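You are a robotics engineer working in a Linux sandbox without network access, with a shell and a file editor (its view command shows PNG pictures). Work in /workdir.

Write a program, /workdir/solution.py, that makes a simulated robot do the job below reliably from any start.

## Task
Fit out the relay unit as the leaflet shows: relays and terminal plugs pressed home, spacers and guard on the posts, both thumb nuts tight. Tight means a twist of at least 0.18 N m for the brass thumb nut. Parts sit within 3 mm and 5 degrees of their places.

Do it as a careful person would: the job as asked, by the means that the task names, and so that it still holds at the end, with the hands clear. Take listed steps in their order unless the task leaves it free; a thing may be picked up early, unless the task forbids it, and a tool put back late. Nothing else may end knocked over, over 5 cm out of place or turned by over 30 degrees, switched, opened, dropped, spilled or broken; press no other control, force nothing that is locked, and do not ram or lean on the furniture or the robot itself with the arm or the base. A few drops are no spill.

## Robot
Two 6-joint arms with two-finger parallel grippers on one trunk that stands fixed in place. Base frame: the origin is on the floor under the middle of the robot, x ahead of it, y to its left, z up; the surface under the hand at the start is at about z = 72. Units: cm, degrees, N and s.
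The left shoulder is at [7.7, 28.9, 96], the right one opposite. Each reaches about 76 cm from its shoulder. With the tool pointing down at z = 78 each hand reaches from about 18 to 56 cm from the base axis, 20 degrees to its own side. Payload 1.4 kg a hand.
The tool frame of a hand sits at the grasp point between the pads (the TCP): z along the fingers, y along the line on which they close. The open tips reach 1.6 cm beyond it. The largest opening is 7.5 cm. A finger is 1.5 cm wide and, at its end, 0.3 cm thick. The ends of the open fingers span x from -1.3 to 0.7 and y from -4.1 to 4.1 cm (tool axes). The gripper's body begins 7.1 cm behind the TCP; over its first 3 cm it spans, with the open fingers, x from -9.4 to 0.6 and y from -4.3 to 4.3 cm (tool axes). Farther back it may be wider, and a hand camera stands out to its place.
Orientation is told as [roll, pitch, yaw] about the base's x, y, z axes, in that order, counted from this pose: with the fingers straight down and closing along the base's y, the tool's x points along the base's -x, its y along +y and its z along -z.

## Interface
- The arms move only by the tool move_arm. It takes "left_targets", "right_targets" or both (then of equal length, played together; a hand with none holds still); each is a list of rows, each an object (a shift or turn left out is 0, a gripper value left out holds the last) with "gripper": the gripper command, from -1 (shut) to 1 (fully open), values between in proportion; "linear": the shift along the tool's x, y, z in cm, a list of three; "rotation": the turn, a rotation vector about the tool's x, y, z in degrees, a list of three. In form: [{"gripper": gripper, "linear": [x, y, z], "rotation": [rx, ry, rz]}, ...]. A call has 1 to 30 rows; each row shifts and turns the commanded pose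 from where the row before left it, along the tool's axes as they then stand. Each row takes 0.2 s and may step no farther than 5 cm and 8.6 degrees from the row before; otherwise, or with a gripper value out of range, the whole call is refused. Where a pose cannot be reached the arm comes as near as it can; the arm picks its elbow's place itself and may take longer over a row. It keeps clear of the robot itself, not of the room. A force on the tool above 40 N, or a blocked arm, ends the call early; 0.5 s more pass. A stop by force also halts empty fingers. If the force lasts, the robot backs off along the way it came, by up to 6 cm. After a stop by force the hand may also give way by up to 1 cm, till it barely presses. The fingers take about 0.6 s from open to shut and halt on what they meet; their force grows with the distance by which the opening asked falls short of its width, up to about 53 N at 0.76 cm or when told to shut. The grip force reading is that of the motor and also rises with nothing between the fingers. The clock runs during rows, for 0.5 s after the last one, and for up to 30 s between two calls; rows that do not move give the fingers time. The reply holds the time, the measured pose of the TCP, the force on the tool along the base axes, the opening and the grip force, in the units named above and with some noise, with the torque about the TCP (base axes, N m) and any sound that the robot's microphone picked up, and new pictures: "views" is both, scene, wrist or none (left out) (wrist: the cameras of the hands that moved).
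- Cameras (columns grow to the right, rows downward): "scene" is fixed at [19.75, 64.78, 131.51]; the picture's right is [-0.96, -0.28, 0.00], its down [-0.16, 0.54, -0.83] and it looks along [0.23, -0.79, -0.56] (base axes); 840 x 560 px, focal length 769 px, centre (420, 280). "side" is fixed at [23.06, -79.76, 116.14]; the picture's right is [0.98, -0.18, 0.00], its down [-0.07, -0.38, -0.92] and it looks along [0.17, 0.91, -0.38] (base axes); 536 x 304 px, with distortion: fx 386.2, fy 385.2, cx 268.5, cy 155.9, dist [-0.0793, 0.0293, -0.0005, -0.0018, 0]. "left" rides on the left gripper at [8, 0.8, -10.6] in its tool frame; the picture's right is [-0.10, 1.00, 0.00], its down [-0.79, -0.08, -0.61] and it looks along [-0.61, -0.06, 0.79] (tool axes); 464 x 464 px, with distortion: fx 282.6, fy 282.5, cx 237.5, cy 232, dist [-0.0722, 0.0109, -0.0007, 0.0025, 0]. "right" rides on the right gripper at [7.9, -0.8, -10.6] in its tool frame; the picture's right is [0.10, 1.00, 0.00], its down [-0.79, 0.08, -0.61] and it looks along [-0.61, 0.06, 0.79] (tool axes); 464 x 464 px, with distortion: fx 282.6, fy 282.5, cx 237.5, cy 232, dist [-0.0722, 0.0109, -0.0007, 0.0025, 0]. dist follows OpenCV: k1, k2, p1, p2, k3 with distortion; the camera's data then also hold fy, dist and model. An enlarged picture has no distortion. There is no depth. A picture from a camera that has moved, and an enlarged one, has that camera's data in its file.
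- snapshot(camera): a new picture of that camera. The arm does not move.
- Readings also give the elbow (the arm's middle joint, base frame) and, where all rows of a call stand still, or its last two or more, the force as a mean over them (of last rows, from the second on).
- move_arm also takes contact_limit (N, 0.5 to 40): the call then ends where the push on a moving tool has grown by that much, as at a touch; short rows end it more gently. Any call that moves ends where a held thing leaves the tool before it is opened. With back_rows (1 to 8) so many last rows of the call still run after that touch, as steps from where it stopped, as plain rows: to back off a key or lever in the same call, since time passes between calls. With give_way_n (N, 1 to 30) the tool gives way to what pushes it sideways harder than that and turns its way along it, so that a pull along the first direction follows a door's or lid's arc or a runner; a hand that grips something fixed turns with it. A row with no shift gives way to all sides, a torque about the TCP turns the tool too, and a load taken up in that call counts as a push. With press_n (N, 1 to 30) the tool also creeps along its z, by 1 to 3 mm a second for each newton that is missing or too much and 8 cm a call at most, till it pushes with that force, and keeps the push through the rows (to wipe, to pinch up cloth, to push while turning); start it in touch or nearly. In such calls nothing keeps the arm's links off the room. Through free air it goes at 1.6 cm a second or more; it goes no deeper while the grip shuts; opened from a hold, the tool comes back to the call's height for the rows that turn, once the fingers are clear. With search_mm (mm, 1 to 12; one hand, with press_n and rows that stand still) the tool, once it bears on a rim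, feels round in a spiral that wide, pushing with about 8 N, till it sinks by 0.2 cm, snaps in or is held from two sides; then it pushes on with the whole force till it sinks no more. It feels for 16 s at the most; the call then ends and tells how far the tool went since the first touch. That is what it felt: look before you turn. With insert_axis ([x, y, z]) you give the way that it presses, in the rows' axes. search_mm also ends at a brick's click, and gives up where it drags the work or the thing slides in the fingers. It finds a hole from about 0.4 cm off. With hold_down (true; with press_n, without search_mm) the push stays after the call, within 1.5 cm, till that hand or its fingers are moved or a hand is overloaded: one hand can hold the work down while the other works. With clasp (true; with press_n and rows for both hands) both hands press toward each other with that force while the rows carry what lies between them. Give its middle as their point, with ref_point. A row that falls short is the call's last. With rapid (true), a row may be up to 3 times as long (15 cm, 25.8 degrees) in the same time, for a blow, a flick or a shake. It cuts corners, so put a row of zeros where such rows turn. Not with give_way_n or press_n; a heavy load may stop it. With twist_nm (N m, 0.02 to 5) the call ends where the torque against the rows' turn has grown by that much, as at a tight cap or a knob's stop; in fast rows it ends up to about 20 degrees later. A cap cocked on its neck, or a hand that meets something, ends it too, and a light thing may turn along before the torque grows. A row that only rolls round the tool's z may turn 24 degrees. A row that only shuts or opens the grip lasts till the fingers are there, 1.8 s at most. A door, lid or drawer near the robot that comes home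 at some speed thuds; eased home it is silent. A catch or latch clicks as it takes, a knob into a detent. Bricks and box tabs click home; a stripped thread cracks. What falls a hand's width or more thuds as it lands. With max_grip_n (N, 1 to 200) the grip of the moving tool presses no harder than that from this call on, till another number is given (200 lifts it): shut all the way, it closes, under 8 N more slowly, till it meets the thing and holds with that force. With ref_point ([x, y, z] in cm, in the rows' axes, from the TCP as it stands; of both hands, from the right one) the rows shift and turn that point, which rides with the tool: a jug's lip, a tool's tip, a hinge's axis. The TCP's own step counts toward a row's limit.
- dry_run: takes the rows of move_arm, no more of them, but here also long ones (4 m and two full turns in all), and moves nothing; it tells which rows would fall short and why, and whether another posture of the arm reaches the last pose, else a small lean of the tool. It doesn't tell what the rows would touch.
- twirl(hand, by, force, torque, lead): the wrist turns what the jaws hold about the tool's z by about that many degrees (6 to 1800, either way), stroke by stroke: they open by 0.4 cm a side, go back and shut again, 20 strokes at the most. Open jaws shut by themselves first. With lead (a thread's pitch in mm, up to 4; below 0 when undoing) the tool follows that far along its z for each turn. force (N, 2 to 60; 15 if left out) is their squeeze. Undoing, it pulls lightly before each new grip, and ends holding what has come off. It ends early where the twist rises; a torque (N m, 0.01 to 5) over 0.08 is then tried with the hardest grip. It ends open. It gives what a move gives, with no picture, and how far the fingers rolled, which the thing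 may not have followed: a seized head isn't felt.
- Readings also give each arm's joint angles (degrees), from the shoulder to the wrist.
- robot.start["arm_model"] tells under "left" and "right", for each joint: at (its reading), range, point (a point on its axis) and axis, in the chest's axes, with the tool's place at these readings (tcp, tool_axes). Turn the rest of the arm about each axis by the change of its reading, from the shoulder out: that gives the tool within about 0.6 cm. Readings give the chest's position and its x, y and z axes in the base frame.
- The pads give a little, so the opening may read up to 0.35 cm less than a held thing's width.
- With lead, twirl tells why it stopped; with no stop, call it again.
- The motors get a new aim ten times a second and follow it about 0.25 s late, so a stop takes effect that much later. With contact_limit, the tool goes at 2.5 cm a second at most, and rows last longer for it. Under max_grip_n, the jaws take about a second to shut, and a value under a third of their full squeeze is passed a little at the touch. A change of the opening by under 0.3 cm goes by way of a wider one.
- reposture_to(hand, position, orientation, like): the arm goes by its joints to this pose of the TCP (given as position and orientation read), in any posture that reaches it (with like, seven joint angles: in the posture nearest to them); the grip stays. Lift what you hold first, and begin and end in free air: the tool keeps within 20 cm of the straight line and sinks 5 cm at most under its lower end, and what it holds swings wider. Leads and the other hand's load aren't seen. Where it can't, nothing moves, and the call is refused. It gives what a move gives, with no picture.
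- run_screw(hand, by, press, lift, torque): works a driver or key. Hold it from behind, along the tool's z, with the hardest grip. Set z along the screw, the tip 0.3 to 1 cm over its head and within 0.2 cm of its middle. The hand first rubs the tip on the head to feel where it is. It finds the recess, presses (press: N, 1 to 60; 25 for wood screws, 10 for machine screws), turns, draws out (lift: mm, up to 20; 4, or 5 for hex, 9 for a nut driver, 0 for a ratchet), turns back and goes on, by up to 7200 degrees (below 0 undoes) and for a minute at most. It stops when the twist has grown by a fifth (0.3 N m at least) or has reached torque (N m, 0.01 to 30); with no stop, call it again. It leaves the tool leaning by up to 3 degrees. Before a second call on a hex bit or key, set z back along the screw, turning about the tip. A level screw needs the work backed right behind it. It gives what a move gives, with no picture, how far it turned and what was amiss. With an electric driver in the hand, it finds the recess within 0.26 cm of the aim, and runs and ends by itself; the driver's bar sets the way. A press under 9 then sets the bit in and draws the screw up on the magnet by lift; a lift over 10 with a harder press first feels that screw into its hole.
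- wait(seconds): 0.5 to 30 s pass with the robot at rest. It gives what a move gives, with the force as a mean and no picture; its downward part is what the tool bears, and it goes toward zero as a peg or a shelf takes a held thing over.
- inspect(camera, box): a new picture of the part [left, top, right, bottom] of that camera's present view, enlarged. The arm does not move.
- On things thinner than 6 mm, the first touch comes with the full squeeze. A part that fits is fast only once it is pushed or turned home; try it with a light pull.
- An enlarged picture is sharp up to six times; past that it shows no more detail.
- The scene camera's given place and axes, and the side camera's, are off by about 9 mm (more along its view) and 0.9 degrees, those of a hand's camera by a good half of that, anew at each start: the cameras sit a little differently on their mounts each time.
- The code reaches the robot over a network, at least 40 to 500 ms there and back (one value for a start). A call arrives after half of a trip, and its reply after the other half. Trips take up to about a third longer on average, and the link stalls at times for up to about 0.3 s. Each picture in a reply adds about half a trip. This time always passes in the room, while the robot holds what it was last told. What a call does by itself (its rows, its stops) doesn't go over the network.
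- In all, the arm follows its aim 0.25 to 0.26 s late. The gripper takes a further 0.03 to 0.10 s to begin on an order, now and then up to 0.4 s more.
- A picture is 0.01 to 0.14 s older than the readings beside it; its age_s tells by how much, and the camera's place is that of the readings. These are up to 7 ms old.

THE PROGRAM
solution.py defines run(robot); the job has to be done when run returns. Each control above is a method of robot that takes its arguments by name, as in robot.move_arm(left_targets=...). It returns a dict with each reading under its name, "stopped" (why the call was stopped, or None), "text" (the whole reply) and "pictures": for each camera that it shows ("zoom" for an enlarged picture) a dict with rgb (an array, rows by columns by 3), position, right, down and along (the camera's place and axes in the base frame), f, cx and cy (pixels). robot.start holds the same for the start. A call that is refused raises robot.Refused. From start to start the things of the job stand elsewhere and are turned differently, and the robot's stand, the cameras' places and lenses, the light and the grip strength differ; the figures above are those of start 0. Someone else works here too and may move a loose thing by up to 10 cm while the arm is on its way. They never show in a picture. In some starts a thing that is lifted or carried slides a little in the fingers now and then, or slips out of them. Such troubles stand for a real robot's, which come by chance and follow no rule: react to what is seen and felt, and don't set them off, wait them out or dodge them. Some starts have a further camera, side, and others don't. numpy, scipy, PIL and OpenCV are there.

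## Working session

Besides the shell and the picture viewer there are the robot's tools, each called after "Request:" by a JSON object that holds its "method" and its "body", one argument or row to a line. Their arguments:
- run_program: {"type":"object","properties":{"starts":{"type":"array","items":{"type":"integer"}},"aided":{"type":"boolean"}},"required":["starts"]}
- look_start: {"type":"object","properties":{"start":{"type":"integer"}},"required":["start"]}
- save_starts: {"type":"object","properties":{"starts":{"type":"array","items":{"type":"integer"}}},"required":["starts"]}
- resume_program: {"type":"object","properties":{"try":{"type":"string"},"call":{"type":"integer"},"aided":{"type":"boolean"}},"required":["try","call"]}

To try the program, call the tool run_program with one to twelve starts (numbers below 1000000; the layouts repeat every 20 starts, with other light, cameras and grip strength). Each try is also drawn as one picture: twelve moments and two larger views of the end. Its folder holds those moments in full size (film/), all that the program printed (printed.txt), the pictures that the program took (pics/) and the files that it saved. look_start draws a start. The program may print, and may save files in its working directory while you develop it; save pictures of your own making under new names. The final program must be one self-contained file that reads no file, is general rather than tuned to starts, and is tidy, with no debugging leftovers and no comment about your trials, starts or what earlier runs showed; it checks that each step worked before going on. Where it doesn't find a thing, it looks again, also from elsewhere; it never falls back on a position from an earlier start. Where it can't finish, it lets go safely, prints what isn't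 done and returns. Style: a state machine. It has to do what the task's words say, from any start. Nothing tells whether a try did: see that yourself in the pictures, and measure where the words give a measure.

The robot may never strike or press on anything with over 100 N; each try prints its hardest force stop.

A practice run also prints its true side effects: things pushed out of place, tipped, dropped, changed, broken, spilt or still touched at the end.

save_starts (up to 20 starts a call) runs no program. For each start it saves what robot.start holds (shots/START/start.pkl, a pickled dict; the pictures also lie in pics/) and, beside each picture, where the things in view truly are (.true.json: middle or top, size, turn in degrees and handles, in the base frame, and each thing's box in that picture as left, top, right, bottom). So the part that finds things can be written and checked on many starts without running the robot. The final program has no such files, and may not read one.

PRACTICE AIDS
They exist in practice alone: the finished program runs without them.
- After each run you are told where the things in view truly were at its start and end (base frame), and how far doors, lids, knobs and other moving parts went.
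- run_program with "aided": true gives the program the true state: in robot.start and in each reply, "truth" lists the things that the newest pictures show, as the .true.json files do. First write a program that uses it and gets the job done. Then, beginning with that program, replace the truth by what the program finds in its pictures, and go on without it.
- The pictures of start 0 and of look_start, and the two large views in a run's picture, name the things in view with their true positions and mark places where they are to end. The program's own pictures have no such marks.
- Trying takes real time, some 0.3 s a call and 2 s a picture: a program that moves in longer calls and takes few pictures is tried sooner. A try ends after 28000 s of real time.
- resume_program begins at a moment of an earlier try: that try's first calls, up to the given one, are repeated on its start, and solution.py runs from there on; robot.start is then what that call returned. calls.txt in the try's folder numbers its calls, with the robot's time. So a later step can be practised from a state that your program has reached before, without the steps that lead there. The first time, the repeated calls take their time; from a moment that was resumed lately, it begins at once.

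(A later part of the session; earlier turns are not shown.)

View /workdir/view/a.png

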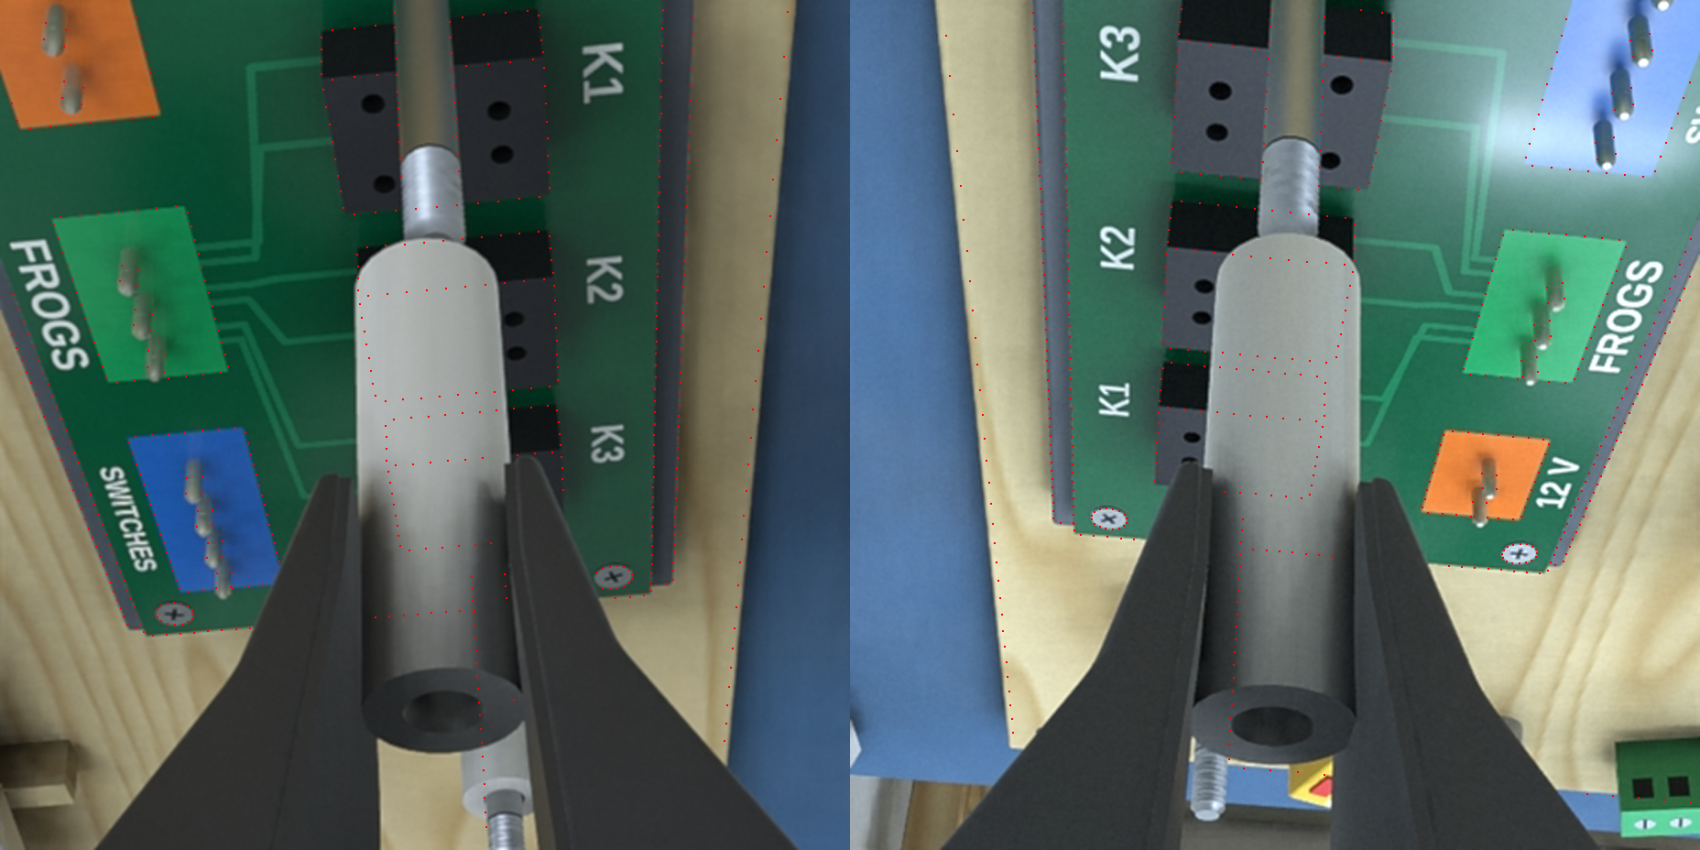

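```bash
cd /workdir && ls && wc -l src/*.py dev/*.py && cat src/a_geometry.py src/b_models.py
```

```text
dev
pics
runs
shots
solution.py
src
start0
view
    91 src/a_geometry.py
   222 src/b_models.py
   219 src/c_vision.py
   157 src/d_kin.py
   119 src/e_arm.py
    83 src/f_space.py
    66 src/g0_kinds.py
   124 src/g1_bench.py
    93 src/h_plan.py
   108 src/i_hands.py
    39 dev/ba.py
    15 dev/brd.py
     6 dev/build.py
    19 dev/cal1.py
    21 dev/cal2.py
    25 dev/cal3.py
    28 dev/cal3b.py
    39 dev/cal4.py
    39 dev/cal5.py
    10 dev/col1.py
  1282 dev/core.py
   174 dev/core0.py
    26 dev/dv.py
   131 dev/ef.py
    15 dev/exp1.py
    37 dev/exp2.py
    23 dev/exp3.py
    26 dev/exp4.py
    58 dev/hook.py
    30 dev/kin.py
     4 dev/mf.py
    14 dev/mont.py
    33 dev/mp.py
    21 dev/mu.py
    20 dev/ortho.py
    51 dev/rb.py
     8 dev/show.py
    19 dev/t1.py
    21 dev/t10.py
     9 dev/t11.py
    20 dev/t12.py
    15 dev/t13.py
     7 dev/t14.py
    17 dev/t15.py
    21 dev/t16.py
    11 dev/t17.py
     9 dev/t18.py
     8 dev/t19.py
    15 dev/t2.py
     9 dev/t3.py
    14 dev/t4.py
    30 dev/t5.py
     7 dev/t6.py
    11 dev/t7.py
    12 dev/t8.py
    28 dev/t9.py
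    28 dev/t9b.py
    16 dev/truth.py
  3803 total
import cv2
import numpy as np
from scipy.spatial import ConvexHull
from scipy.spatial.transform import Rotation

cv2.setNumThreads(1)

# ------------------------------------------------------------------ geometry
# Lengths are in cm and angles in degrees. A pose is a 4 x 4 matrix; most helpers take stacks of them.

EX, EY, EZ = np.eye(3)
RAD = np.pi / 180
POINTING_DOWN = np.diag([-1.0, 1.0, -1.0])


def norm(v):
    return np.linalg.norm(v, axis=-1)


def unit(v):
    v = np.asarray(v, float)
    return v / np.maximum(norm(v), 1e-12)[..., None]


def rotation(vector):
    vector = np.asarray(vector, float)
    return Rotation.from_rotvec(vector.reshape(-1, 3) * RAD).as_matrix().reshape(vector.shape[:-1] + (3, 3))


def rotation_vector(T):
    R = T[..., :3, :3]
    return Rotation.from_matrix(R.reshape(-1, 3, 3)).as_rotvec().reshape(R.shape[:-1]) / RAD


def pose(R=np.eye(3), p=(0.0, 0.0, 0.0)):
    R, p = np.asarray(R, float), np.asarray(p, float)
    T = np.zeros(np.broadcast_shapes(R.shape[:-2], p.shape[:-1]) + (4, 4))
    T[..., :3, :3], T[..., :3, 3], T[..., 3, 3] = R, p, 1
    return T


def shift(x=0.0, y=0.0, z=0.0):
    return pose(p=(x, y, z))


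def turn(axis, angle):
    return pose(rotation(np.multiply.outer(angle, axis)))


def inverse(T):
    R = np.swapaxes(T[..., :3, :3], -1, -2)
    return pose(R, -(R @ T[..., :3, 3:])[..., 0])


def apply(T, points):
    moved = np.asarray(points) @ np.swapaxes(T[..., :3, :3], -1, -2)
    return moved + (T[..., None, :3, 3] if T.ndim > 2 else T[:3, 3])


def twist(x):
    x = np.asarray(x, float)
    return pose(rotation(x[..., 3:]), x[..., :3])


def untwist(T):
    return np.concatenate([T[..., :3, 3], rotation_vector(T)], -1)


def gap(A, B):
    """Distance and angle between two poses."""
    x = untwist(inverse(A) @ B)
    return norm(x[..., :3]), norm(x[..., 3:])


def between(A, B, count):
    """Poses along the straight way from A to B, without A."""
    return A @ twist(np.outer(np.arange(1, count + 1) / count, untwist(inverse(A) @ B)))


def angle_between(a, b):
    return np.arccos(np.clip((unit(a) * unit(b)).sum(-1), -1, 1)) / RAD


def swing(a, b):
    """The smallest rotation that takes direction a to direction b."""
    return rotation(unit(np.cross(a, b)) * angle_between(a, b)[..., None])


def tool_pose(position, yaw=0.0, lean=0.0):
    """A tool that points down, leans toward its camera and is turned about the vertical."""
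    return pose(rotation(EZ * yaw) @ rotation(-EY * lean) @ POINTING_DOWN, position)


# -------------------------------------------------------------------- shapes

def rectangle(x0, x1, y0, y1, z):
    return np.array([(x0, y0, z), (x1, y0, z), (x1, y1, z), (x0, y1, z)], float)


def circle(x, y, z, radius, corners=16):
    a = np.arange(corners) * 2 * np.pi / corners
    return np.c_[x + radius * np.cos(a), y + radius * np.sin(a), np.full(corners, z)]


def rounded(half_x, half_y, radius, z):
    a = (np.arange(4)[:, None] * 90 + np.linspace(0, 90, 4)).ravel() * RAD
    corners = np.repeat([(1, 1), (-1, 1), (-1, -1), (1, -1)], 4, axis=0) * (half_x - radius, half_y - radius)
    return np.c_[corners + radius * np.c_[np.cos(a), np.sin(a)], np.full(16, z)]


def face_planes(points):
    planes = ConvexHull(points).equations
    return planes[np.unique(planes.round(4), axis=0, return_index=True)[1]]


def scatter(polygon, count):
    """Evenly spread points on a convex polygon."""
    a, b = polygon[1:-1] - polygon[0], polygon[2:] - polygon[0]
    share = np.r_[0, np.cumsum(norm(np.cross(a, b)) + 1e-12)]
    place = np.interp((np.arange(count) + 0.5) / max(count, 1) * share[-1], share, np.arange(len(share)))
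    k, far, side = place.astype(int), np.sqrt(place % 1)[:, None], (np.arange(count)[:, None] * 0.618034 + 0.5) % 1
    return polygon[0] + far * (a[k] * side + b[k] * (1 - side))


def area_vector(polygon):
    return np.cross(polygon, np.roll(polygon, -1, 0)).sum(0) / 2


class Shape:
    """A rigid thing as a camera sees it: edges, coloured spots on its surface, and convex solids."""

    def __init__(self, grain=0.2):
        self.grain = grain
        self.solids, self.lines, self.spots = [], [], []

    def line(self, a, b, left, right, blended=False):
        self.lines.append((a, b, left, right, blended, norm(b - a) / (0.6 * self.grain)))

    def face(self, polygon, normal, colour, weight=1.0, fineness=1.0):
        area = norm(area_vector(polygon))
        if colour and area > 0.01:
            count = max(1, round(area * fineness / self.grain ** 2))
            self.spots += [(p, normal, colour, weight * area / count) for p in scatter(polygon, count)]

    def loft(self, rings, colour, top=None, smooth=False, blended=(), unseen=()):
        """A convex solid through rings of corners. Smooth sides and blended rings show only as an outline."""
        rings = np.array(rings, float)
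        count, centre = rings.shape[1], rings.mean((0, 1))

        def outward(polygon, tint):
            normal = unit(area_vector(polygon))
            normal *= np.sign(normal @ (polygon.mean(0) - centre))
            self.face(polygon, normal, tint)
            return normal

        sides = [[outward(np.array([a[i - 1], a[i], b[i], b[i - 1]]), colour) for i in range(count)]
                 for a, b in zip(rings, rings[1:])]
        normals = [[outward(rings[0], top or colour)] * count] + sides + [[outward(rings[-1], top or colour)] * count]
        for k, ring in enumerate(rings):
            for i in range(count):
                if k not in unseen:
                    self.line(ring[i - 1], ring[i], normals[k][i], normals[k + 1][i], k in blended)
                if k < len(sides):
                    self.line(ring[i], rings[k + 1][i], sides[k][i], sides[k][(i + 1) % count], smooth)
        self.solids.append((rings.reshape(-1, 3), face_planes(rings.reshape(-1, 3))))

    def block(self, x0, x1, y0, y1, z0, z1, colour, **options):
        self.loft([rectangle(x0, x1, y0, y1, z) for z in (z0, z1)], colour, **options)

    def rod(self, x, y, z0, z1, radius, colour, corners=24, **options):
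        self.loft([circle(x, y, z, radius, corners) for z in (z0, z1)], colour, smooth=True, **options)

    def mark(self, polygon, normal, colour, weight=2.0):
        """A flat patch of another colour."""
        polygon = np.array(polygon, float)
        inward = np.cross(area_vector(polygon), np.roll(polygon, -1, 0) - polygon)
        if self.spots:
            offsets = np.array([spot[0] for spot in self.spots])[:, None] - polygon
            covered = ((offsets * inward).sum(-1) > 0).all(1) & (abs(offsets[:, 0] @ normal) < 0.1)
            self.spots = [spot for spot, gone in zip(self.spots, covered) if not gone]
        self.face(polygon, normal, colour, weight, 2)
        for i in range(len(polygon)):
            self.line(polygon[i - 1], polygon[i], normal, normal)

    def finish(self):
        a, b, left, right, blended, length = map(np.array, zip(*self.lines))
        counts = np.maximum(1, np.round(length)).astype(int)
        k = np.repeat(np.arange(len(a)), counts)
        along = np.concatenate([(np.arange(c) + 0.5) / c for c in counts])[:, None]
        self.edge, self.tangent = a[k] + (b - a)[k] * along, unit(b - a)[k]
        self.edge_normals, self.blended = np.stack([left[k], right[k]]), blended[k]
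        self.edge_weight = np.minimum(1, length / counts)[k]
        self.corners = np.concatenate([corners for corners, _ in self.solids] or [self.edge])
        self.bounds = np.array([self.corners.min(0), self.corners.max(0)])
        self.centre, self.radius = self.bounds.mean(0), norm(np.ptp(self.bounds, axis=0)) / 2
        if self.spots:
            spot, normal, colour, area = map(np.array, zip(*self.spots))
            bare = np.flatnonzero(~self.hides(spot + 0.03 * normal, spot + 0.04 * normal))
            bare = np.random.default_rng(0).permutation(bare)
            self.spot, self.spot_normal, self.spot_area = spot[bare], normal[bare], area[bare]
            self.colours, self.spot_colour = np.unique(colour[bare], return_inverse=True)
        return self

    def hides(self, points, eye):
        """Which points have a solid between them and the eye."""
        hidden = np.zeros(len(points), bool)
        for _, planes in self.solids:
            a = points @ planes[:, :3].T + planes[:, 3] + 0.012
            b = eye @ planes[:, :3].T + planes[:, 3] + 0.012
            t = a / np.where(a == b, 1e-12, a - b)
            enter = np.where(a > 0, np.where(b <= 0, t, 2), 0).max(1)
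            hidden |= enter < np.where((a <= 0) & (b > 0), t, 1).min(1)
        return hidden


# ----------------------------------------------------------- the job's things
# The work frame has its origin in the middle of the circuit board's top, x away from the robot and z up.
# A part's frame has its origin in the middle of the face it is seated on, and the work frame's axes once fitted.

TABLE_Z, BOARD_Z = -1.96, -1.06
BOARD = (-17.17, 6.63, -24.86, 19.86)
SOCKET_X, SOCKET_YS, SOCKET_Z = 1.8, (-3.7, 0.0, 3.7), 1.0
RELAY_PINS = ((-0.8, 0.65), (-0.8, -0.65), (0.8, 0.35), (0.8, -0.35))
HEADER_X, HEADER_PITCH, HEADER_Z = -2.89, 0.875, 0.77
HEADERS = {'orange': (5.0, 2), 'green': (0.5, 3), 'blue': (-4.6, 4)}
POST_X, POST_YS, POST_Z = 1.8, (-6.8, 6.8), 6.6
SPACER_HEIGHT, GUARD_THICKNESS, NUT_HEIGHT = 4.9, 0.3, 1.3
LEAFLET_WIDTH, LEAFLET_TOP = 42.0, np.array([13.6, 0.0, 29.0])


def header_offsets(ways):
    return (np.arange(ways) - (ways - 1) / 2) * HEADER_PITCH


def fixture_shape():
    """The bare relay unit on its wooden board."""
    s = Shape(1.2)
    s.block(*BOARD, TABLE_Z, BOARD_Z, None, unseen=(0,))
    s.face(rectangle(*BOARD, BOARD_Z), EZ, 'wood', 0.15, 0.25)
    s.grain = 0.45
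    s.block(-5.28, 5.28, -8.48, 8.48, BOARD_Z, -0.58, None)
    s.block(-4.8, 4.8, -8.0, 8.0, -0.16, 0.0, None, unseen=(0,))
    s.face(rectangle(-4.8, 4.8, -8.0, 8.0, 0.0), EZ, 'circuit', 1.0, 0.5)
    for y in SOCKET_YS:
        s.block(SOCKET_X - 1.4, SOCKET_X + 1.4, y - 1.1, y + 1.1, 0.0, SOCKET_Z, 'dark')
    for colour, (y, ways) in HEADERS.items():
        half = ways * HEADER_PITCH / 2 + 0.38
        s.mark(rectangle(HEADER_X - 0.97, HEADER_X + 0.97, y - half, y + half, 0.0), EZ, colour)
        for offset in header_offsets(ways):
            s.rod(HEADER_X, y + offset, 0.1, HEADER_Z, 0.13, None, 12, unseen=(0, 1))
    for y in POST_YS:
        s.rod(POST_X, y, 0.0, POST_Z - 1.1, 0.3, None, unseen=(0, 1))
        for x in (-4.09, 4.09):
            s.mark(circle(x, 7.29 * np.sign(y), 0.06, 0.355), EZ, None)
    return s.finish()


def relay_shape():
    s, height, radius = Shape(), 3.42, 0.12
    s.block(-1.35, 1.35, -1.05, 1.05, 0.0, 0.36, 'dark')
    rings = [rounded(1.35 - radius * (1 - c), 1.05 - radius * (1 - c), radius * max(c, 0.05), height - radius * (1 - up))
             for c, up in ((1, 0), (0.866, 0.5), (0.5, 0.866), (0, 1))]
    s.loft([rounded(1.35, 1.05, radius, 0.36)] + rings, 'yellow', smooth=True, blended=(1, 2, 3, 4), unseen=(0,))
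    s.mark(rectangle(-0.6, 1.22, -0.86, 0.86, height), EZ, 'pale', 1.0)
    s.mark(rectangle(-1.22, -0.73, -0.39, 0.39, height + 0.06), EZ, 'red', 4.0)
    for x, y in RELAY_PINS:
        s.loft([circle(x, y, z, r, 12) for z, r in ((0, 0.13), (-0.6, 0.13), (-0.7, 0.05))], None,
               smooth=True, blended=(1, 2), unseen=(0,))
    return s.finish()


def plug_shape(colour):
    s, ways = Shape(0.17), HEADERS[colour][1]
    half = ways * HEADER_PITCH / 2 + 0.15
    s.block(-0.75, 0.75, -half, half, 0.0, 2.0, colour)
    for y in header_offsets(ways):
        s.mark(circle(0, y, 2.035, 0.266), EZ, 'grey', 3.0)
        s.mark([(-0.75, y + side, z) for side, z in ((-0.25, 0.6), (0.25, 0.6), (0.25, 1.08), (-0.25, 1.08))],
               -EX, 'black', 3.0)
    return s.finish()


def ring_shape(radius, height, corners, side, top):
    s = Shape(0.17)
    s.rod(0, 0, 0, height, radius, side, corners, top=top)
    for z, normal in ((0, -EZ), (height, EZ)):
        s.mark(circle(0, 0, z, 0.335), normal, None)
    return s.finish()


def guard_shape():
    s = Shape(0.4)
    s.block(-1.9, 1.9, -8.0, 8.0, 0.0, GUARD_THICKNESS, None, top='metal')
    for y in POST_YS:
        s.mark(circle(0, y, GUARD_THICKNESS, 0.38, 24), EZ, None)
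    return s.finish()


def finger_shape(opening):
    """Both fingers in the tool frame, with the edges that the hand's camera sees against the background."""
    outline = np.array([(0.58, 2.154, -4.5), (0.561, 0.762, -1.1), (0.58, 0.274, 1.6), (0.58, 0, 1.6),
                        (-0.555, 0.009, 1.6), (-2.0, 0.022, 0), (-3.87, 0.153, -2)])
    tip = np.r_[outline[1:6], [(0.58, 0, -1.1), (-0.555, 0.274, 1.6), (-2.0, 0.5, 0), (-3.0, 0, -1.1), (-3.0, 0.76, -1.1)]]
    root = np.r_[tip[tip[:, 2] == -1.1], rectangle(-6.5, 0.58, 0, 2.154, -4.5), rectangle(-9.4, 0.58, 0, 2.4, -5.8)]
    s = Shape(0.25)
    for side in (-1, 1):
        line, *solids = ((points + EY * opening / 2) * (1, side, 1) for points in (outline, tip, root))
        for a, b in zip(line, line[1:]):
            s.line(a, b, EX, EX)
        s.solids += [(corners, face_planes(corners)) for corners in solids]
    body = np.r_[rectangle(-9.4, 0.7, -6.2, 6.2, -5.8), rectangle(-9.4, 0.7, -6.2, 6.2, -10)]
    s.solids.append((body, face_planes(body)))
    return s.finish()
```

```bash
cd /workdir && cat src/c_vision.py src/d_kin.py
```

```text
# -------------------------------------------------------------------- vision

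def above(x, level, width):
    return np.clip((x - level) / width, -1, 1)


def below(x, level, width):
    return np.clip((level - x) / width, -1, 1)


def all_of(*tests):
    return np.minimum.reduce(tests)


# Each colour is a test, from -1 to 1, on log(red / green), log(blue / green) and the log brightness,
# all relative to the gripper's grey.
COLOURS = {
    'yellow': lambda r, b, v: all_of(below(b, -0.55, 0.12), below(r + 0.1 * b, 0.22, 0.06), above(r, -0.15, 0.1)),
    'brass': lambda r, b, v: all_of(below(b, -0.48, 0.08), below(r + 0.3 * b, 0.14, 0.06), above(r, -0.1, 0.1)),
    'tarnish': lambda r, b, v: np.maximum(COLOURS['brass'](r, b, v), np.minimum(below(v, 0.3, 0.3), below(b, 0, 0.1)) * 0.5),
    'orange': lambda r, b, v: all_of(above(r + 0.2 * b, 0.25, 0.07), below(b, -0.1, 0.1)),
    'red': lambda r, b, v: all_of(above(r, 0.35, 0.15), above(b + 0.5 * r, -0.1, 0.1)),
    'green': lambda r, b, v: all_of(below(r, -0.3, 0.12), below(b - 0.36 * r, -0.04, 0.06)),
    'circuit': lambda r, b, v: all_of(below(r, -0.14, 0.08), below(b, 0.0, 0.06)),
    'blue': lambda r, b, v: all_of(above(b + 0.2 * r, 0.215, 0.035), below(r, -0.1, 0.1)),
    'wood': lambda r, b, v: all_of(below(b, -0.14, 0.08), above(b, -0.55, 0.1), above(r, -0.03, 0.06), below(r, 0.3, 0.06)),
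    'table': lambda r, b, v: all_of(above(b, 0.1, 0.05), below(r, -0.14, 0.06), below(b + 0.2 * r, 0.215, 0.035)),
    'pale': lambda r, b, v: all_of(below(np.hypot(r, b), 0.16, 0.06), above(v, 0.25, 0.2)),
    'metal': lambda r, b, v: all_of(below(np.hypot(r + 0.03, b - 0.04), 0.19, 0.06), above(v, 0.1, 0.2)),
    'grey': lambda r, b, v: below(np.hypot(r, b), 0.27, 0.1),
    'dark': lambda r, b, v: all_of(below(v, 0.3, 0.25), below(np.hypot(r, b), 0.35, 0.15)),
    'black': lambda r, b, v: all_of(below(v, 0.0, 0.3), below(np.hypot(r, b), 0.35, 0.12)),
}


def log_colour(rgb):
    return np.log(rgb.astype(np.float32) + 12)


class View:
    """An undistorted picture with its camera's pose and a depth map of what is known to be in the way."""

    COARSE = 4

    def __init__(self, picture, T, grey):
        self.rgb, self.T, self.grey = picture['rgb'], T, grey
        self.f, self.c = picture['f'], np.array([picture['cx'], picture['cy']]) - 0.5
        self.size = np.array(self.rgb.shape[1::-1])
        self.cover = np.zeros(self.size[::-1] // self.COARSE + 1, np.float32)
        self.masks, self.tone = {}, None

    def project(self, points):
        """Pixels for points in the camera's frame."""
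        return points[..., :2] * (self.f / np.maximum(points[..., 2:], 0.1)) + self.c

    def pixels(self, points):
        return self.project(apply(inverse(self.T), points))

    def rays(self, pixels):
        flat = (np.asarray(pixels, float) - self.c) / self.f
        return np.concatenate([flat, np.ones(flat.shape[:-1] + (1,))], -1)

    def at_height(self, pixels, z):
        rays = self.rays(pixels) @ self.T[:3, :3].T
        return self.T[:3, 3] + rays * ((z - self.T[2, 3]) / np.minimum(rays[..., 2], -1e-3))[..., None]

    def obstruct(self, shape, T):
        """Notes that a shape hides what lies behind it."""
        M = inverse(self.T) @ T
        for corners, planes in shape.solids:
            X = apply(M, corners)
            if X[:, 2].max() < 1:
                continue
            cells = self.project(X) / self.COARSE
            (u0, v0), (u1, v1) = np.clip([cells.min(0) - 2, cells.max(0) + 2], 0, self.cover.shape[::-1]).astype(int)
            if u1 > u0 and v1 > v0:
                rays = self.rays((np.stack(np.meshgrid(np.arange(u0, u1), np.arange(v0, v1)), -1) + 0.5) * self.COARSE)
                normals = planes[:, :3] @ M[:3, :3].T
                slope = rays @ normals.T
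                depth = (normals @ M[:3, 3] - planes[:, 3] + 0.06) / np.where(slope == 0, 1e-9, slope)
                enter, leave = np.where(slope < 0, depth, 0.1).max(-1), np.where(slope >= 0, depth, 1e3).min(-1)
                patch = self.cover[v0:v1, u0:u1]
                patch[:] = np.maximum(patch, np.where(enter < leave, 1 / enter, 0))

    def shows(self, points, border=4):
        """Pixels of points in the camera's frame, and which of them are in the picture and not covered."""
        u = self.project(points)
        inside = np.clip(u, border, self.size - 1 - border)
        cell = (inside * (1 / self.COARSE)).astype(int)
        free = self.cover[cell[..., 1], cell[..., 0]] * (points[..., 2] - 0.25) < 1
        return inside, free & (inside[..., 0] == u[..., 0]) & (inside[..., 1] == u[..., 1]) & (points[..., 2] > 1)

    def mask(self, colour):
        """A colour's test for every other pixel."""
        if colour not in self.masks:
            small = cv2.resize(self.rgb, None, fx=0.5, fy=0.5, interpolation=cv2.INTER_AREA)
            red, green, blue = np.moveaxis(log_colour(small) - self.grey, -1, 0)
            test = COLOURS[colour](red - green, blue - green, np.maximum(np.maximum(red, green), blue))
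            self.masks[colour] = cv2.GaussianBlur(test.astype(np.float32), (0, 0), 0.6).astype(np.float16)
        return self.masks[colour]

    def edges_near(self, u, across, reach):
        """The offset and the strength of the likeliest edge along short lines through the pixels u."""
        steps = np.arange(-reach - 2, reach + 2.01, 0.5)
        grid = u[:, None] + steps[:, None] * across[:, None]
        along = (across[:, ::-1] * (-1.2, 1.2))[:, None]
        if self.tone is None:
            self.tone = np.sqrt(self.rgb.astype(np.float32) + 8) * 16
        profile = sum(cv2.remap(self.tone, (grid + k * along).astype(np.float32), None, cv2.INTER_LINEAR,
                                borderMode=cv2.BORDER_REPLICATE) for k in (-1, 0, 1))
        slope = norm(profile[:, 4:] + profile[:, 3:-1] - profile[:, 1:-3] - profile[:, :-4]) / 9
        before, here, after, steps = slope[:, :-2], slope[:, 1:-1], slope[:, 2:], steps[3:-3]
        merit = np.minimum(here, 14 + 0.15 * here) * np.exp(-(steps / reach) ** 2) * ((here >= before) & (here > after))
        best = np.arange(len(u)), merit.argmax(1)
        a, b, c = before[best], here[best], after[best]
        offset = steps[best[1]] + 0.5 * np.clip(0.5 * (a - c) / np.minimum(a - 2 * b + c, -1e-6), -1, 1)
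        return offset, np.clip((b - 2.5) / 10, 0, 1) * (merit[best] > 0)


def spread(T, pivot, axes, shifts, turns):
    """Own-frame twists of a pose: one for each shift along and turn about the given axes through the pivot."""
    axes = T[:3, :3].T @ axes
    lever = np.cross(apply(inverse(T), pivot), axes.T).T * RAD
    return np.block([[axes, lever], [np.zeros((3, 3)), axes]]) * np.r_[shifts, turns]


def colour_match(shape, views, poses, count=None):
    """For each pose, how much of the pictures its colours explain, and how much of them it covers."""
    spots, normals = shape.spot[:count], shape.spot_normal[:count]
    area = shape.spot_area[:count] * len(shape.spot) / len(spots)
    explained = covered = 0
    for view in views:
        M = inverse(view.T) @ poses
        X, eye = apply(M, spots), inverse(M)[..., :3, 3]
        u, seen = view.shows(X, 1)
        facing = np.maximum(eye @ normals.T - (spots * normals).sum(1), 0)
        size = area * facing * seen / np.maximum(X[..., 2], 1) ** 3
        u = (u * 0.5).astype(int)
        masks = np.stack([view.mask(colour) for colour in shape.colours])
        explained = explained + (size * masks[shape.spot_colour[:count], u[..., 1], u[..., 0]]).sum(-1)
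        covered = covered + size.sum(-1)
    return explained, covered


def anneal(shape, views, starts, twists, rounds=6, tries=60, count=250, step=1.0):
    """Moves each start by random mixes of its twists to where the colours match best."""
    random = np.random.default_rng(1)
    starts, twists = np.asarray(starts), np.asarray(twists)
    mean = np.zeros((len(starts), 1, 6))
    scale = np.tile(np.eye(6) * step, (len(starts), 1, 1))
    worth = 0.004 * colour_match(shape, views, starts, count)[1].mean()
    for _ in range(rounds):
        z = mean + random.normal(size=(len(starts), tries, 6)) @ scale
        z[:, :1] = mean
        poses = starts[:, None] @ twist(z @ np.swapaxes(twists, 1, 2))
        merit = np.array([colour_match(shape, views, row, count)[0] for row in poses]) - worth * (z * z).sum(-1)
        order = np.argsort(-merit, axis=1)
        elite = np.take_along_axis(z, order[:, :max(6, tries // 7), None], 1) - mean
        variance = np.swapaxes(elite, 1, 2) @ elite / elite.shape[1]
        mean = mean + elite.mean(1, keepdims=True)
        scale = np.swapaxes(np.linalg.cholesky(0.6 * variance + 0.25 * np.swapaxes(scale, 1, 2) @ scale), 1, 2)
    best = np.arange(len(starts)), order[:, 0]
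    return poses[best], merit[best]


class Fit:
    """A pose that lays a shape's edges on those in the pictures, near a prior pose with the given twists."""

    def __init__(self, shape, views, start, prior, twists, reaches=(7, 4, 3, 2.5)):
        self.T, self.support, self.seen, self.information = start, 0.0, 0, np.zeros((6, 6))
        whiten = np.linalg.inv(twists)
        for reach in reaches:
            pairs = [pair for pair in (self.pair(shape, view, reach) for view in views) if pair]
            if not pairs:
                break
            points, normals, offsets, strength, share = map(np.concatenate, zip(*pairs))
            for k in range(4):
                miss = (apply(self.T, points) * normals).sum(1) - offsets
                own = normals @ self.T[:3, :3]
                J = np.c_[own, np.cross(points, own) * RAD]
                weight = share * strength / (1 + (miss * (3 + k) / reach) ** 2) ** 2
                weight *= 4 / max(1, share.sum() / 40)
                self.information = J.T @ (J * weight[:, None])
                pull = J.T @ (weight * miss) + whiten.T @ whiten @ untwist(inverse(prior) @ self.T)
                self.T = self.T @ twist(-np.linalg.solve(self.information + whiten.T @ whiten, pull))
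            self.seen = share.sum()
            self.support = (share * strength * (abs(miss) < 1.2)).sum() / self.seen
        self.surprise = norm(whiten @ untwist(inverse(prior) @ self.T))
        self.explained, self.covered = colour_match(shape, views, self.T) if shape.spots else (0.0, 0.0)
        self.match = self.explained / max(self.covered, 1e-9)

    def pair(self, shape, view, reach):
        """Edge points, each with the plane through the camera on which it was seen, scaled to pixels."""
        M = inverse(view.T) @ self.T
        eye = inverse(M)[:3, 3]
        a, b = (shape.edge_normals * unit(eye - shape.edge)).sum(-1)
        sharp = (np.maximum(a, b) > 0.12) & ((np.minimum(a, b) > 0.06) | (np.minimum(a, b) < 0))
        X = apply(M, shape.edge)
        u, seen = view.shows(X)
        k = np.flatnonzero(seen & np.where(shape.blended, a * b < 0, sharp))
        k = k[~shape.hides(shape.edge[k], eye)]
        if len(k) < 6:
            return None
        along = unit(view.project(X[k] + 0.01 * shape.tangent[k] @ M[:3, :3].T) - u[k])
        across = along[:, ::-1] * (-1, 1)
        offset, strength = view.edges_near(u[k], across, reach)
        line = np.c_[across * view.f, -((u[k] - view.c) * across).sum(1) - offset]
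        normals = line / X[k, 2:] @ view.T[:3, :3].T
        return shape.edge[k], normals, normals @ view.T[:3, 3], strength, shape.edge_weight[k]


def refit(shape, views, prior, twists, rounds=6, tries=80):
    """The best fit near a prior pose: by edges alone, or after a search by colour."""
    starts = [prior, anneal(shape, views, [prior], [twists], rounds, tries, 400)[0][0]]
    fits = [Fit(shape, views, start, prior, twists) for start in starts]
    scale = max(max(fit.covered for fit in fits), 1e-9)
    return max(fits, key=lambda fit: fit.support + fit.explained / scale - 0.004 * fit.surprise ** 2)


# ---------------------------------------------------------------- kinematics

class Kinematics:
    """Closed-form kinematics in the joints azimuth, shoulder, elbow, wrist pitch, wrist yaw and roll."""

    MASSES = (1.5, 1.0, 0.45, 0.4, 0.7)

    def __init__(self, start, side):
        model = start['arm_model'][side]
        real = [0, 1, 3, 4, 5, 6]
        chest = np.array(start['chest position'])
        points, axes = np.array(model['point'])[real] + chest, unit(np.array(model['axis'])[real])
        tool = pose(Rotation.from_matrix(np.array(model['tool_axes']).T).as_matrix(), model['tcp'] + chest)
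        wrist = points[5] + axes[5] * ((points[4] - points[5]) @ axes[5])
        self.base = np.r_[points[0, :2], points[1, 2]]
        self.offset = norm(points[1] - self.base)
        self.links = norm(np.diff([points[1], points[2], points[3], wrist], axis=0))
        self.wrist = apply(inverse(tool), wrist)
        signs = np.array([axes[0, 2], -1, 1, 1, 1, 1])
        limits = (np.array(model['range'])[real] - np.array(model['at'])[real, None]) * signs[:, None]
        limits = np.sort(limits, axis=1) + self.joints(tool)[:, None]
        limits[2, 0] = 0
        limits[4:] = np.outer(np.ptp(limits[4:], axis=1) / 2, (-1, 1))
        self.low, self.high = limits.T

    def joints(self, T):
        """Joint angles for tool poses; the elbow angle is negative where a pose is too far."""
        upper, fore, hand = self.links
        R = T[..., :3, :3]
        wrist = T[..., :3, 3] + R @ self.wrist - self.base
        azimuth = np.arctan2(wrist[..., 1], wrist[..., 0])
        c, s = np.cos(azimuth)[..., None], np.sin(azimuth)[..., None]
        out, across, up = c * R[..., 0, :] + s * R[..., 1, :], c * R[..., 1, :] - s * R[..., 0, :], R[..., 2, :]
        pitch = np.arctan2(out[..., 2], -up[..., 2])
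        ahead = np.cos(pitch)[..., None] * out + np.sin(pitch)[..., None] * up
        r = norm(wrist[..., :2]) - self.offset - hand * np.sin(pitch)
        h = wrist[..., 2] + hand * np.cos(pitch)
        cosine = (r * r + h * h - upper ** 2 - fore ** 2) / (2 * upper * fore)
        elbow = np.where(cosine < 1, np.arccos(np.clip(cosine, -1, 1)), 1 - cosine)
        shoulder = np.arctan2(h, r) + np.arctan2(fore * np.sin(elbow), upper + fore * np.cos(elbow))
        return np.stack([azimuth, shoulder, elbow, shoulder - elbow - pitch, np.arcsin(np.clip(across[..., 2], -1, 1)),
                         np.arctan2(ahead[..., 1], -ahead[..., 0])], -1) / RAD

    def chain(self, q):
        """The tool pose, and a point and the axis of each joint."""
        azimuth, shoulder, elbow, wrist, yaw, roll = np.moveaxis(np.asarray(q) * RAD, -1, 0)[..., None]
        out, across = np.cos(azimuth) * EX + np.sin(azimuth) * EY, np.cos(azimuth) * EY - np.sin(azimuth) * EX
        pitch = shoulder - elbow - wrist
        along, ahead = np.sin(pitch) * out - np.cos(pitch) * EZ, np.cos(pitch) * out + np.sin(pitch) * EZ
        p1 = self.base + self.offset * out
        p2 = p1 + self.links[0] * (np.cos(shoulder) * out + np.sin(shoulder) * EZ)
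        p3 = p2 + self.links[1] * (np.cos(shoulder - elbow) * out + np.sin(shoulder - elbow) * EZ)
        p4 = p3 + self.links[2] * along
        z, side = np.cos(yaw) * along + np.sin(yaw) * across, np.cos(yaw) * across - np.sin(yaw) * along
        R = np.stack([np.sin(roll) * side - np.cos(roll) * ahead, np.cos(roll) * side + np.sin(roll) * ahead, z], -1)
        points = np.stack([self.base + 0 * out, p1, p2, p3, p4, p4], -2)
        axes = np.stack([EZ + 0 * out, -across, across, across, ahead, z], -2)
        return pose(R, p4 - R @ self.wrist), points, axes

    def tool(self, q):
        return self.chain(q)[0]

    def jacobian(self, q):
        """Shift and turn of the tool, in base axes, for a degree of each joint."""
        T, points, axes = self.chain(q)
        return np.r_[np.cross(axes, T[:3, 3] - points).T * RAD, axes.T]

    def load(self, q):
        """Torque of the arm's own weight on each joint (N m)."""
        T, points, axes = self.chain(q)
        hand = T[..., :3, 3] + T[..., :3, :3] @ (-3, 0, -9)
        ends = np.concatenate([points[..., 1:, :], hand[..., None, :]], -2)
        centres = (ends[..., :-1, :] + ends[..., 1:, :]) / 2
        centres[..., -1, :] = hand
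        borne = np.triu(np.ones((6, 6)))[:, 1:] * self.MASSES
        lever = borne @ centres - borne.sum(1)[:, None] * points
        return (np.cross(lever, -0.0981 * EZ) * axes).sum(-1)

    def room(self, q):
        """How far the nearest joint is from its limit."""
        return np.minimum(q - self.low, self.high - q).min(-1)


class Calibration:
    """Where the tool and its camera truly are in the work frame, learnt from sightings of the unit.

    The parameters are joint offsets, the joints' sag under load, the pose of the arm's base and that of the hand.
    """

    USUAL = np.r_[-0.1, 0.7, 0, 0, 0.4, 0.2, 0, 0.066, 0.196, 0.5, 0, 0, 0, 0, -0.68, -0.26, -0.97, 0, 0, 0, -0.3, -0.45, 0, 0]
    SIGMA = np.r_[0.4, 0.25, 0.3, 2, 2, 2.5, 0.01, 0.02, 0.04, 0.25, 0.5, 0.01, 4, 4, 0.3, 0.3, 0.25, 0.5, 0.4, 0.4, 0.7, [0.5] * 3]

    def __init__(self, kinematics, mount):
        self.kinematics, self.mount = kinematics, mount
        self.origin = np.array([48.0, -3.0, 73.96])
        self.sigma = self.SIGMA.copy()
        self.x, self.covariance = self.USUAL, np.diag(self.sigma ** 2)
        self.sightings = []

    def frame(self, x):
        base = self.kinematics.base
        return pose(p=base - self.origin) @ twist(x[12:18]) @ pose(p=-base)

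    def bend(self, q, x):
        return x[:6] + x[6:12] * self.kinematics.load(q)

    def hand(self, x):
        return self.mount @ twist(x[18:]) @ inverse(self.mount)

    def tool(self, q, x=None):
        x = self.x if x is None else x
        return self.frame(x) @ self.kinematics.tool(q + self.bend(q, x)) @ self.hand(x)

    def camera(self, q, x=None):
        return self.tool(q, x) @ self.mount

    def joints(self, T):
        """The joint readings at which the tool is at T."""
        q = self.kinematics.joints(inverse(self.frame(self.x)) @ T @ inverse(self.hand(self.x)))
        return q - self.bend(q - self.bend(q, self.x), self.x)

    def slopes(self, q):
        """How the unit seems to shift and turn with each parameter."""
        camera = self.camera(q)
        return np.stack([untwist(camera @ inverse(self.camera(q, self.x + step))) / 1e-3
                         for step in np.eye(24) * 1e-3], -1)

    def slack(self, q):
        """Covariance of what the parameters cannot explain."""
        twists = spread(np.eye(4), self.tool(q)[:3, 3], np.eye(3), [0.07] * 3, [0.15] * 3)
        return twists @ twists.T

    def doubt(self, q):
        """Twists by which the unit may seem to be off in a picture taken at q."""
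        J = self.slopes(q)
        return np.linalg.cholesky(J @ self.covariance @ J.T + self.slack(q))

    def add(self, q, camera, information):
        noise = np.linalg.inv(3 * information + 1e-3 * np.eye(6)) + self.slack(q)
        self.sightings.append((q, camera, np.linalg.inv(np.linalg.cholesky(noise))))
        self.solve()

    def solve(self):
        q, cameras, whiten = map(np.array, zip(*self.sightings))
        for k in range(3):
            miss = (whiten @ untwist(self.camera(q) @ inverse(cameras))[..., None])[..., 0]
            trust = 1 / (1 + (miss ** 2).sum(1) / 20) if k else np.ones(len(q))
            J = whiten @ self.slopes(q)
            self.covariance = np.linalg.inv(np.einsum('n,nij,nik', trust, J, J) + np.diag(self.sigma ** -2))
            pull = np.einsum('n,nij,ni', trust, J, miss) + (self.USUAL - self.x) / self.sigma ** 2
            self.x = self.x + self.covariance @ pull

    def fix_mount(self, mount):
        self.mount, self.sigma[18:] = mount, (0.07, 0.08, 0.12, 0.15, 0.1, 0.2)
        self.solve()
```

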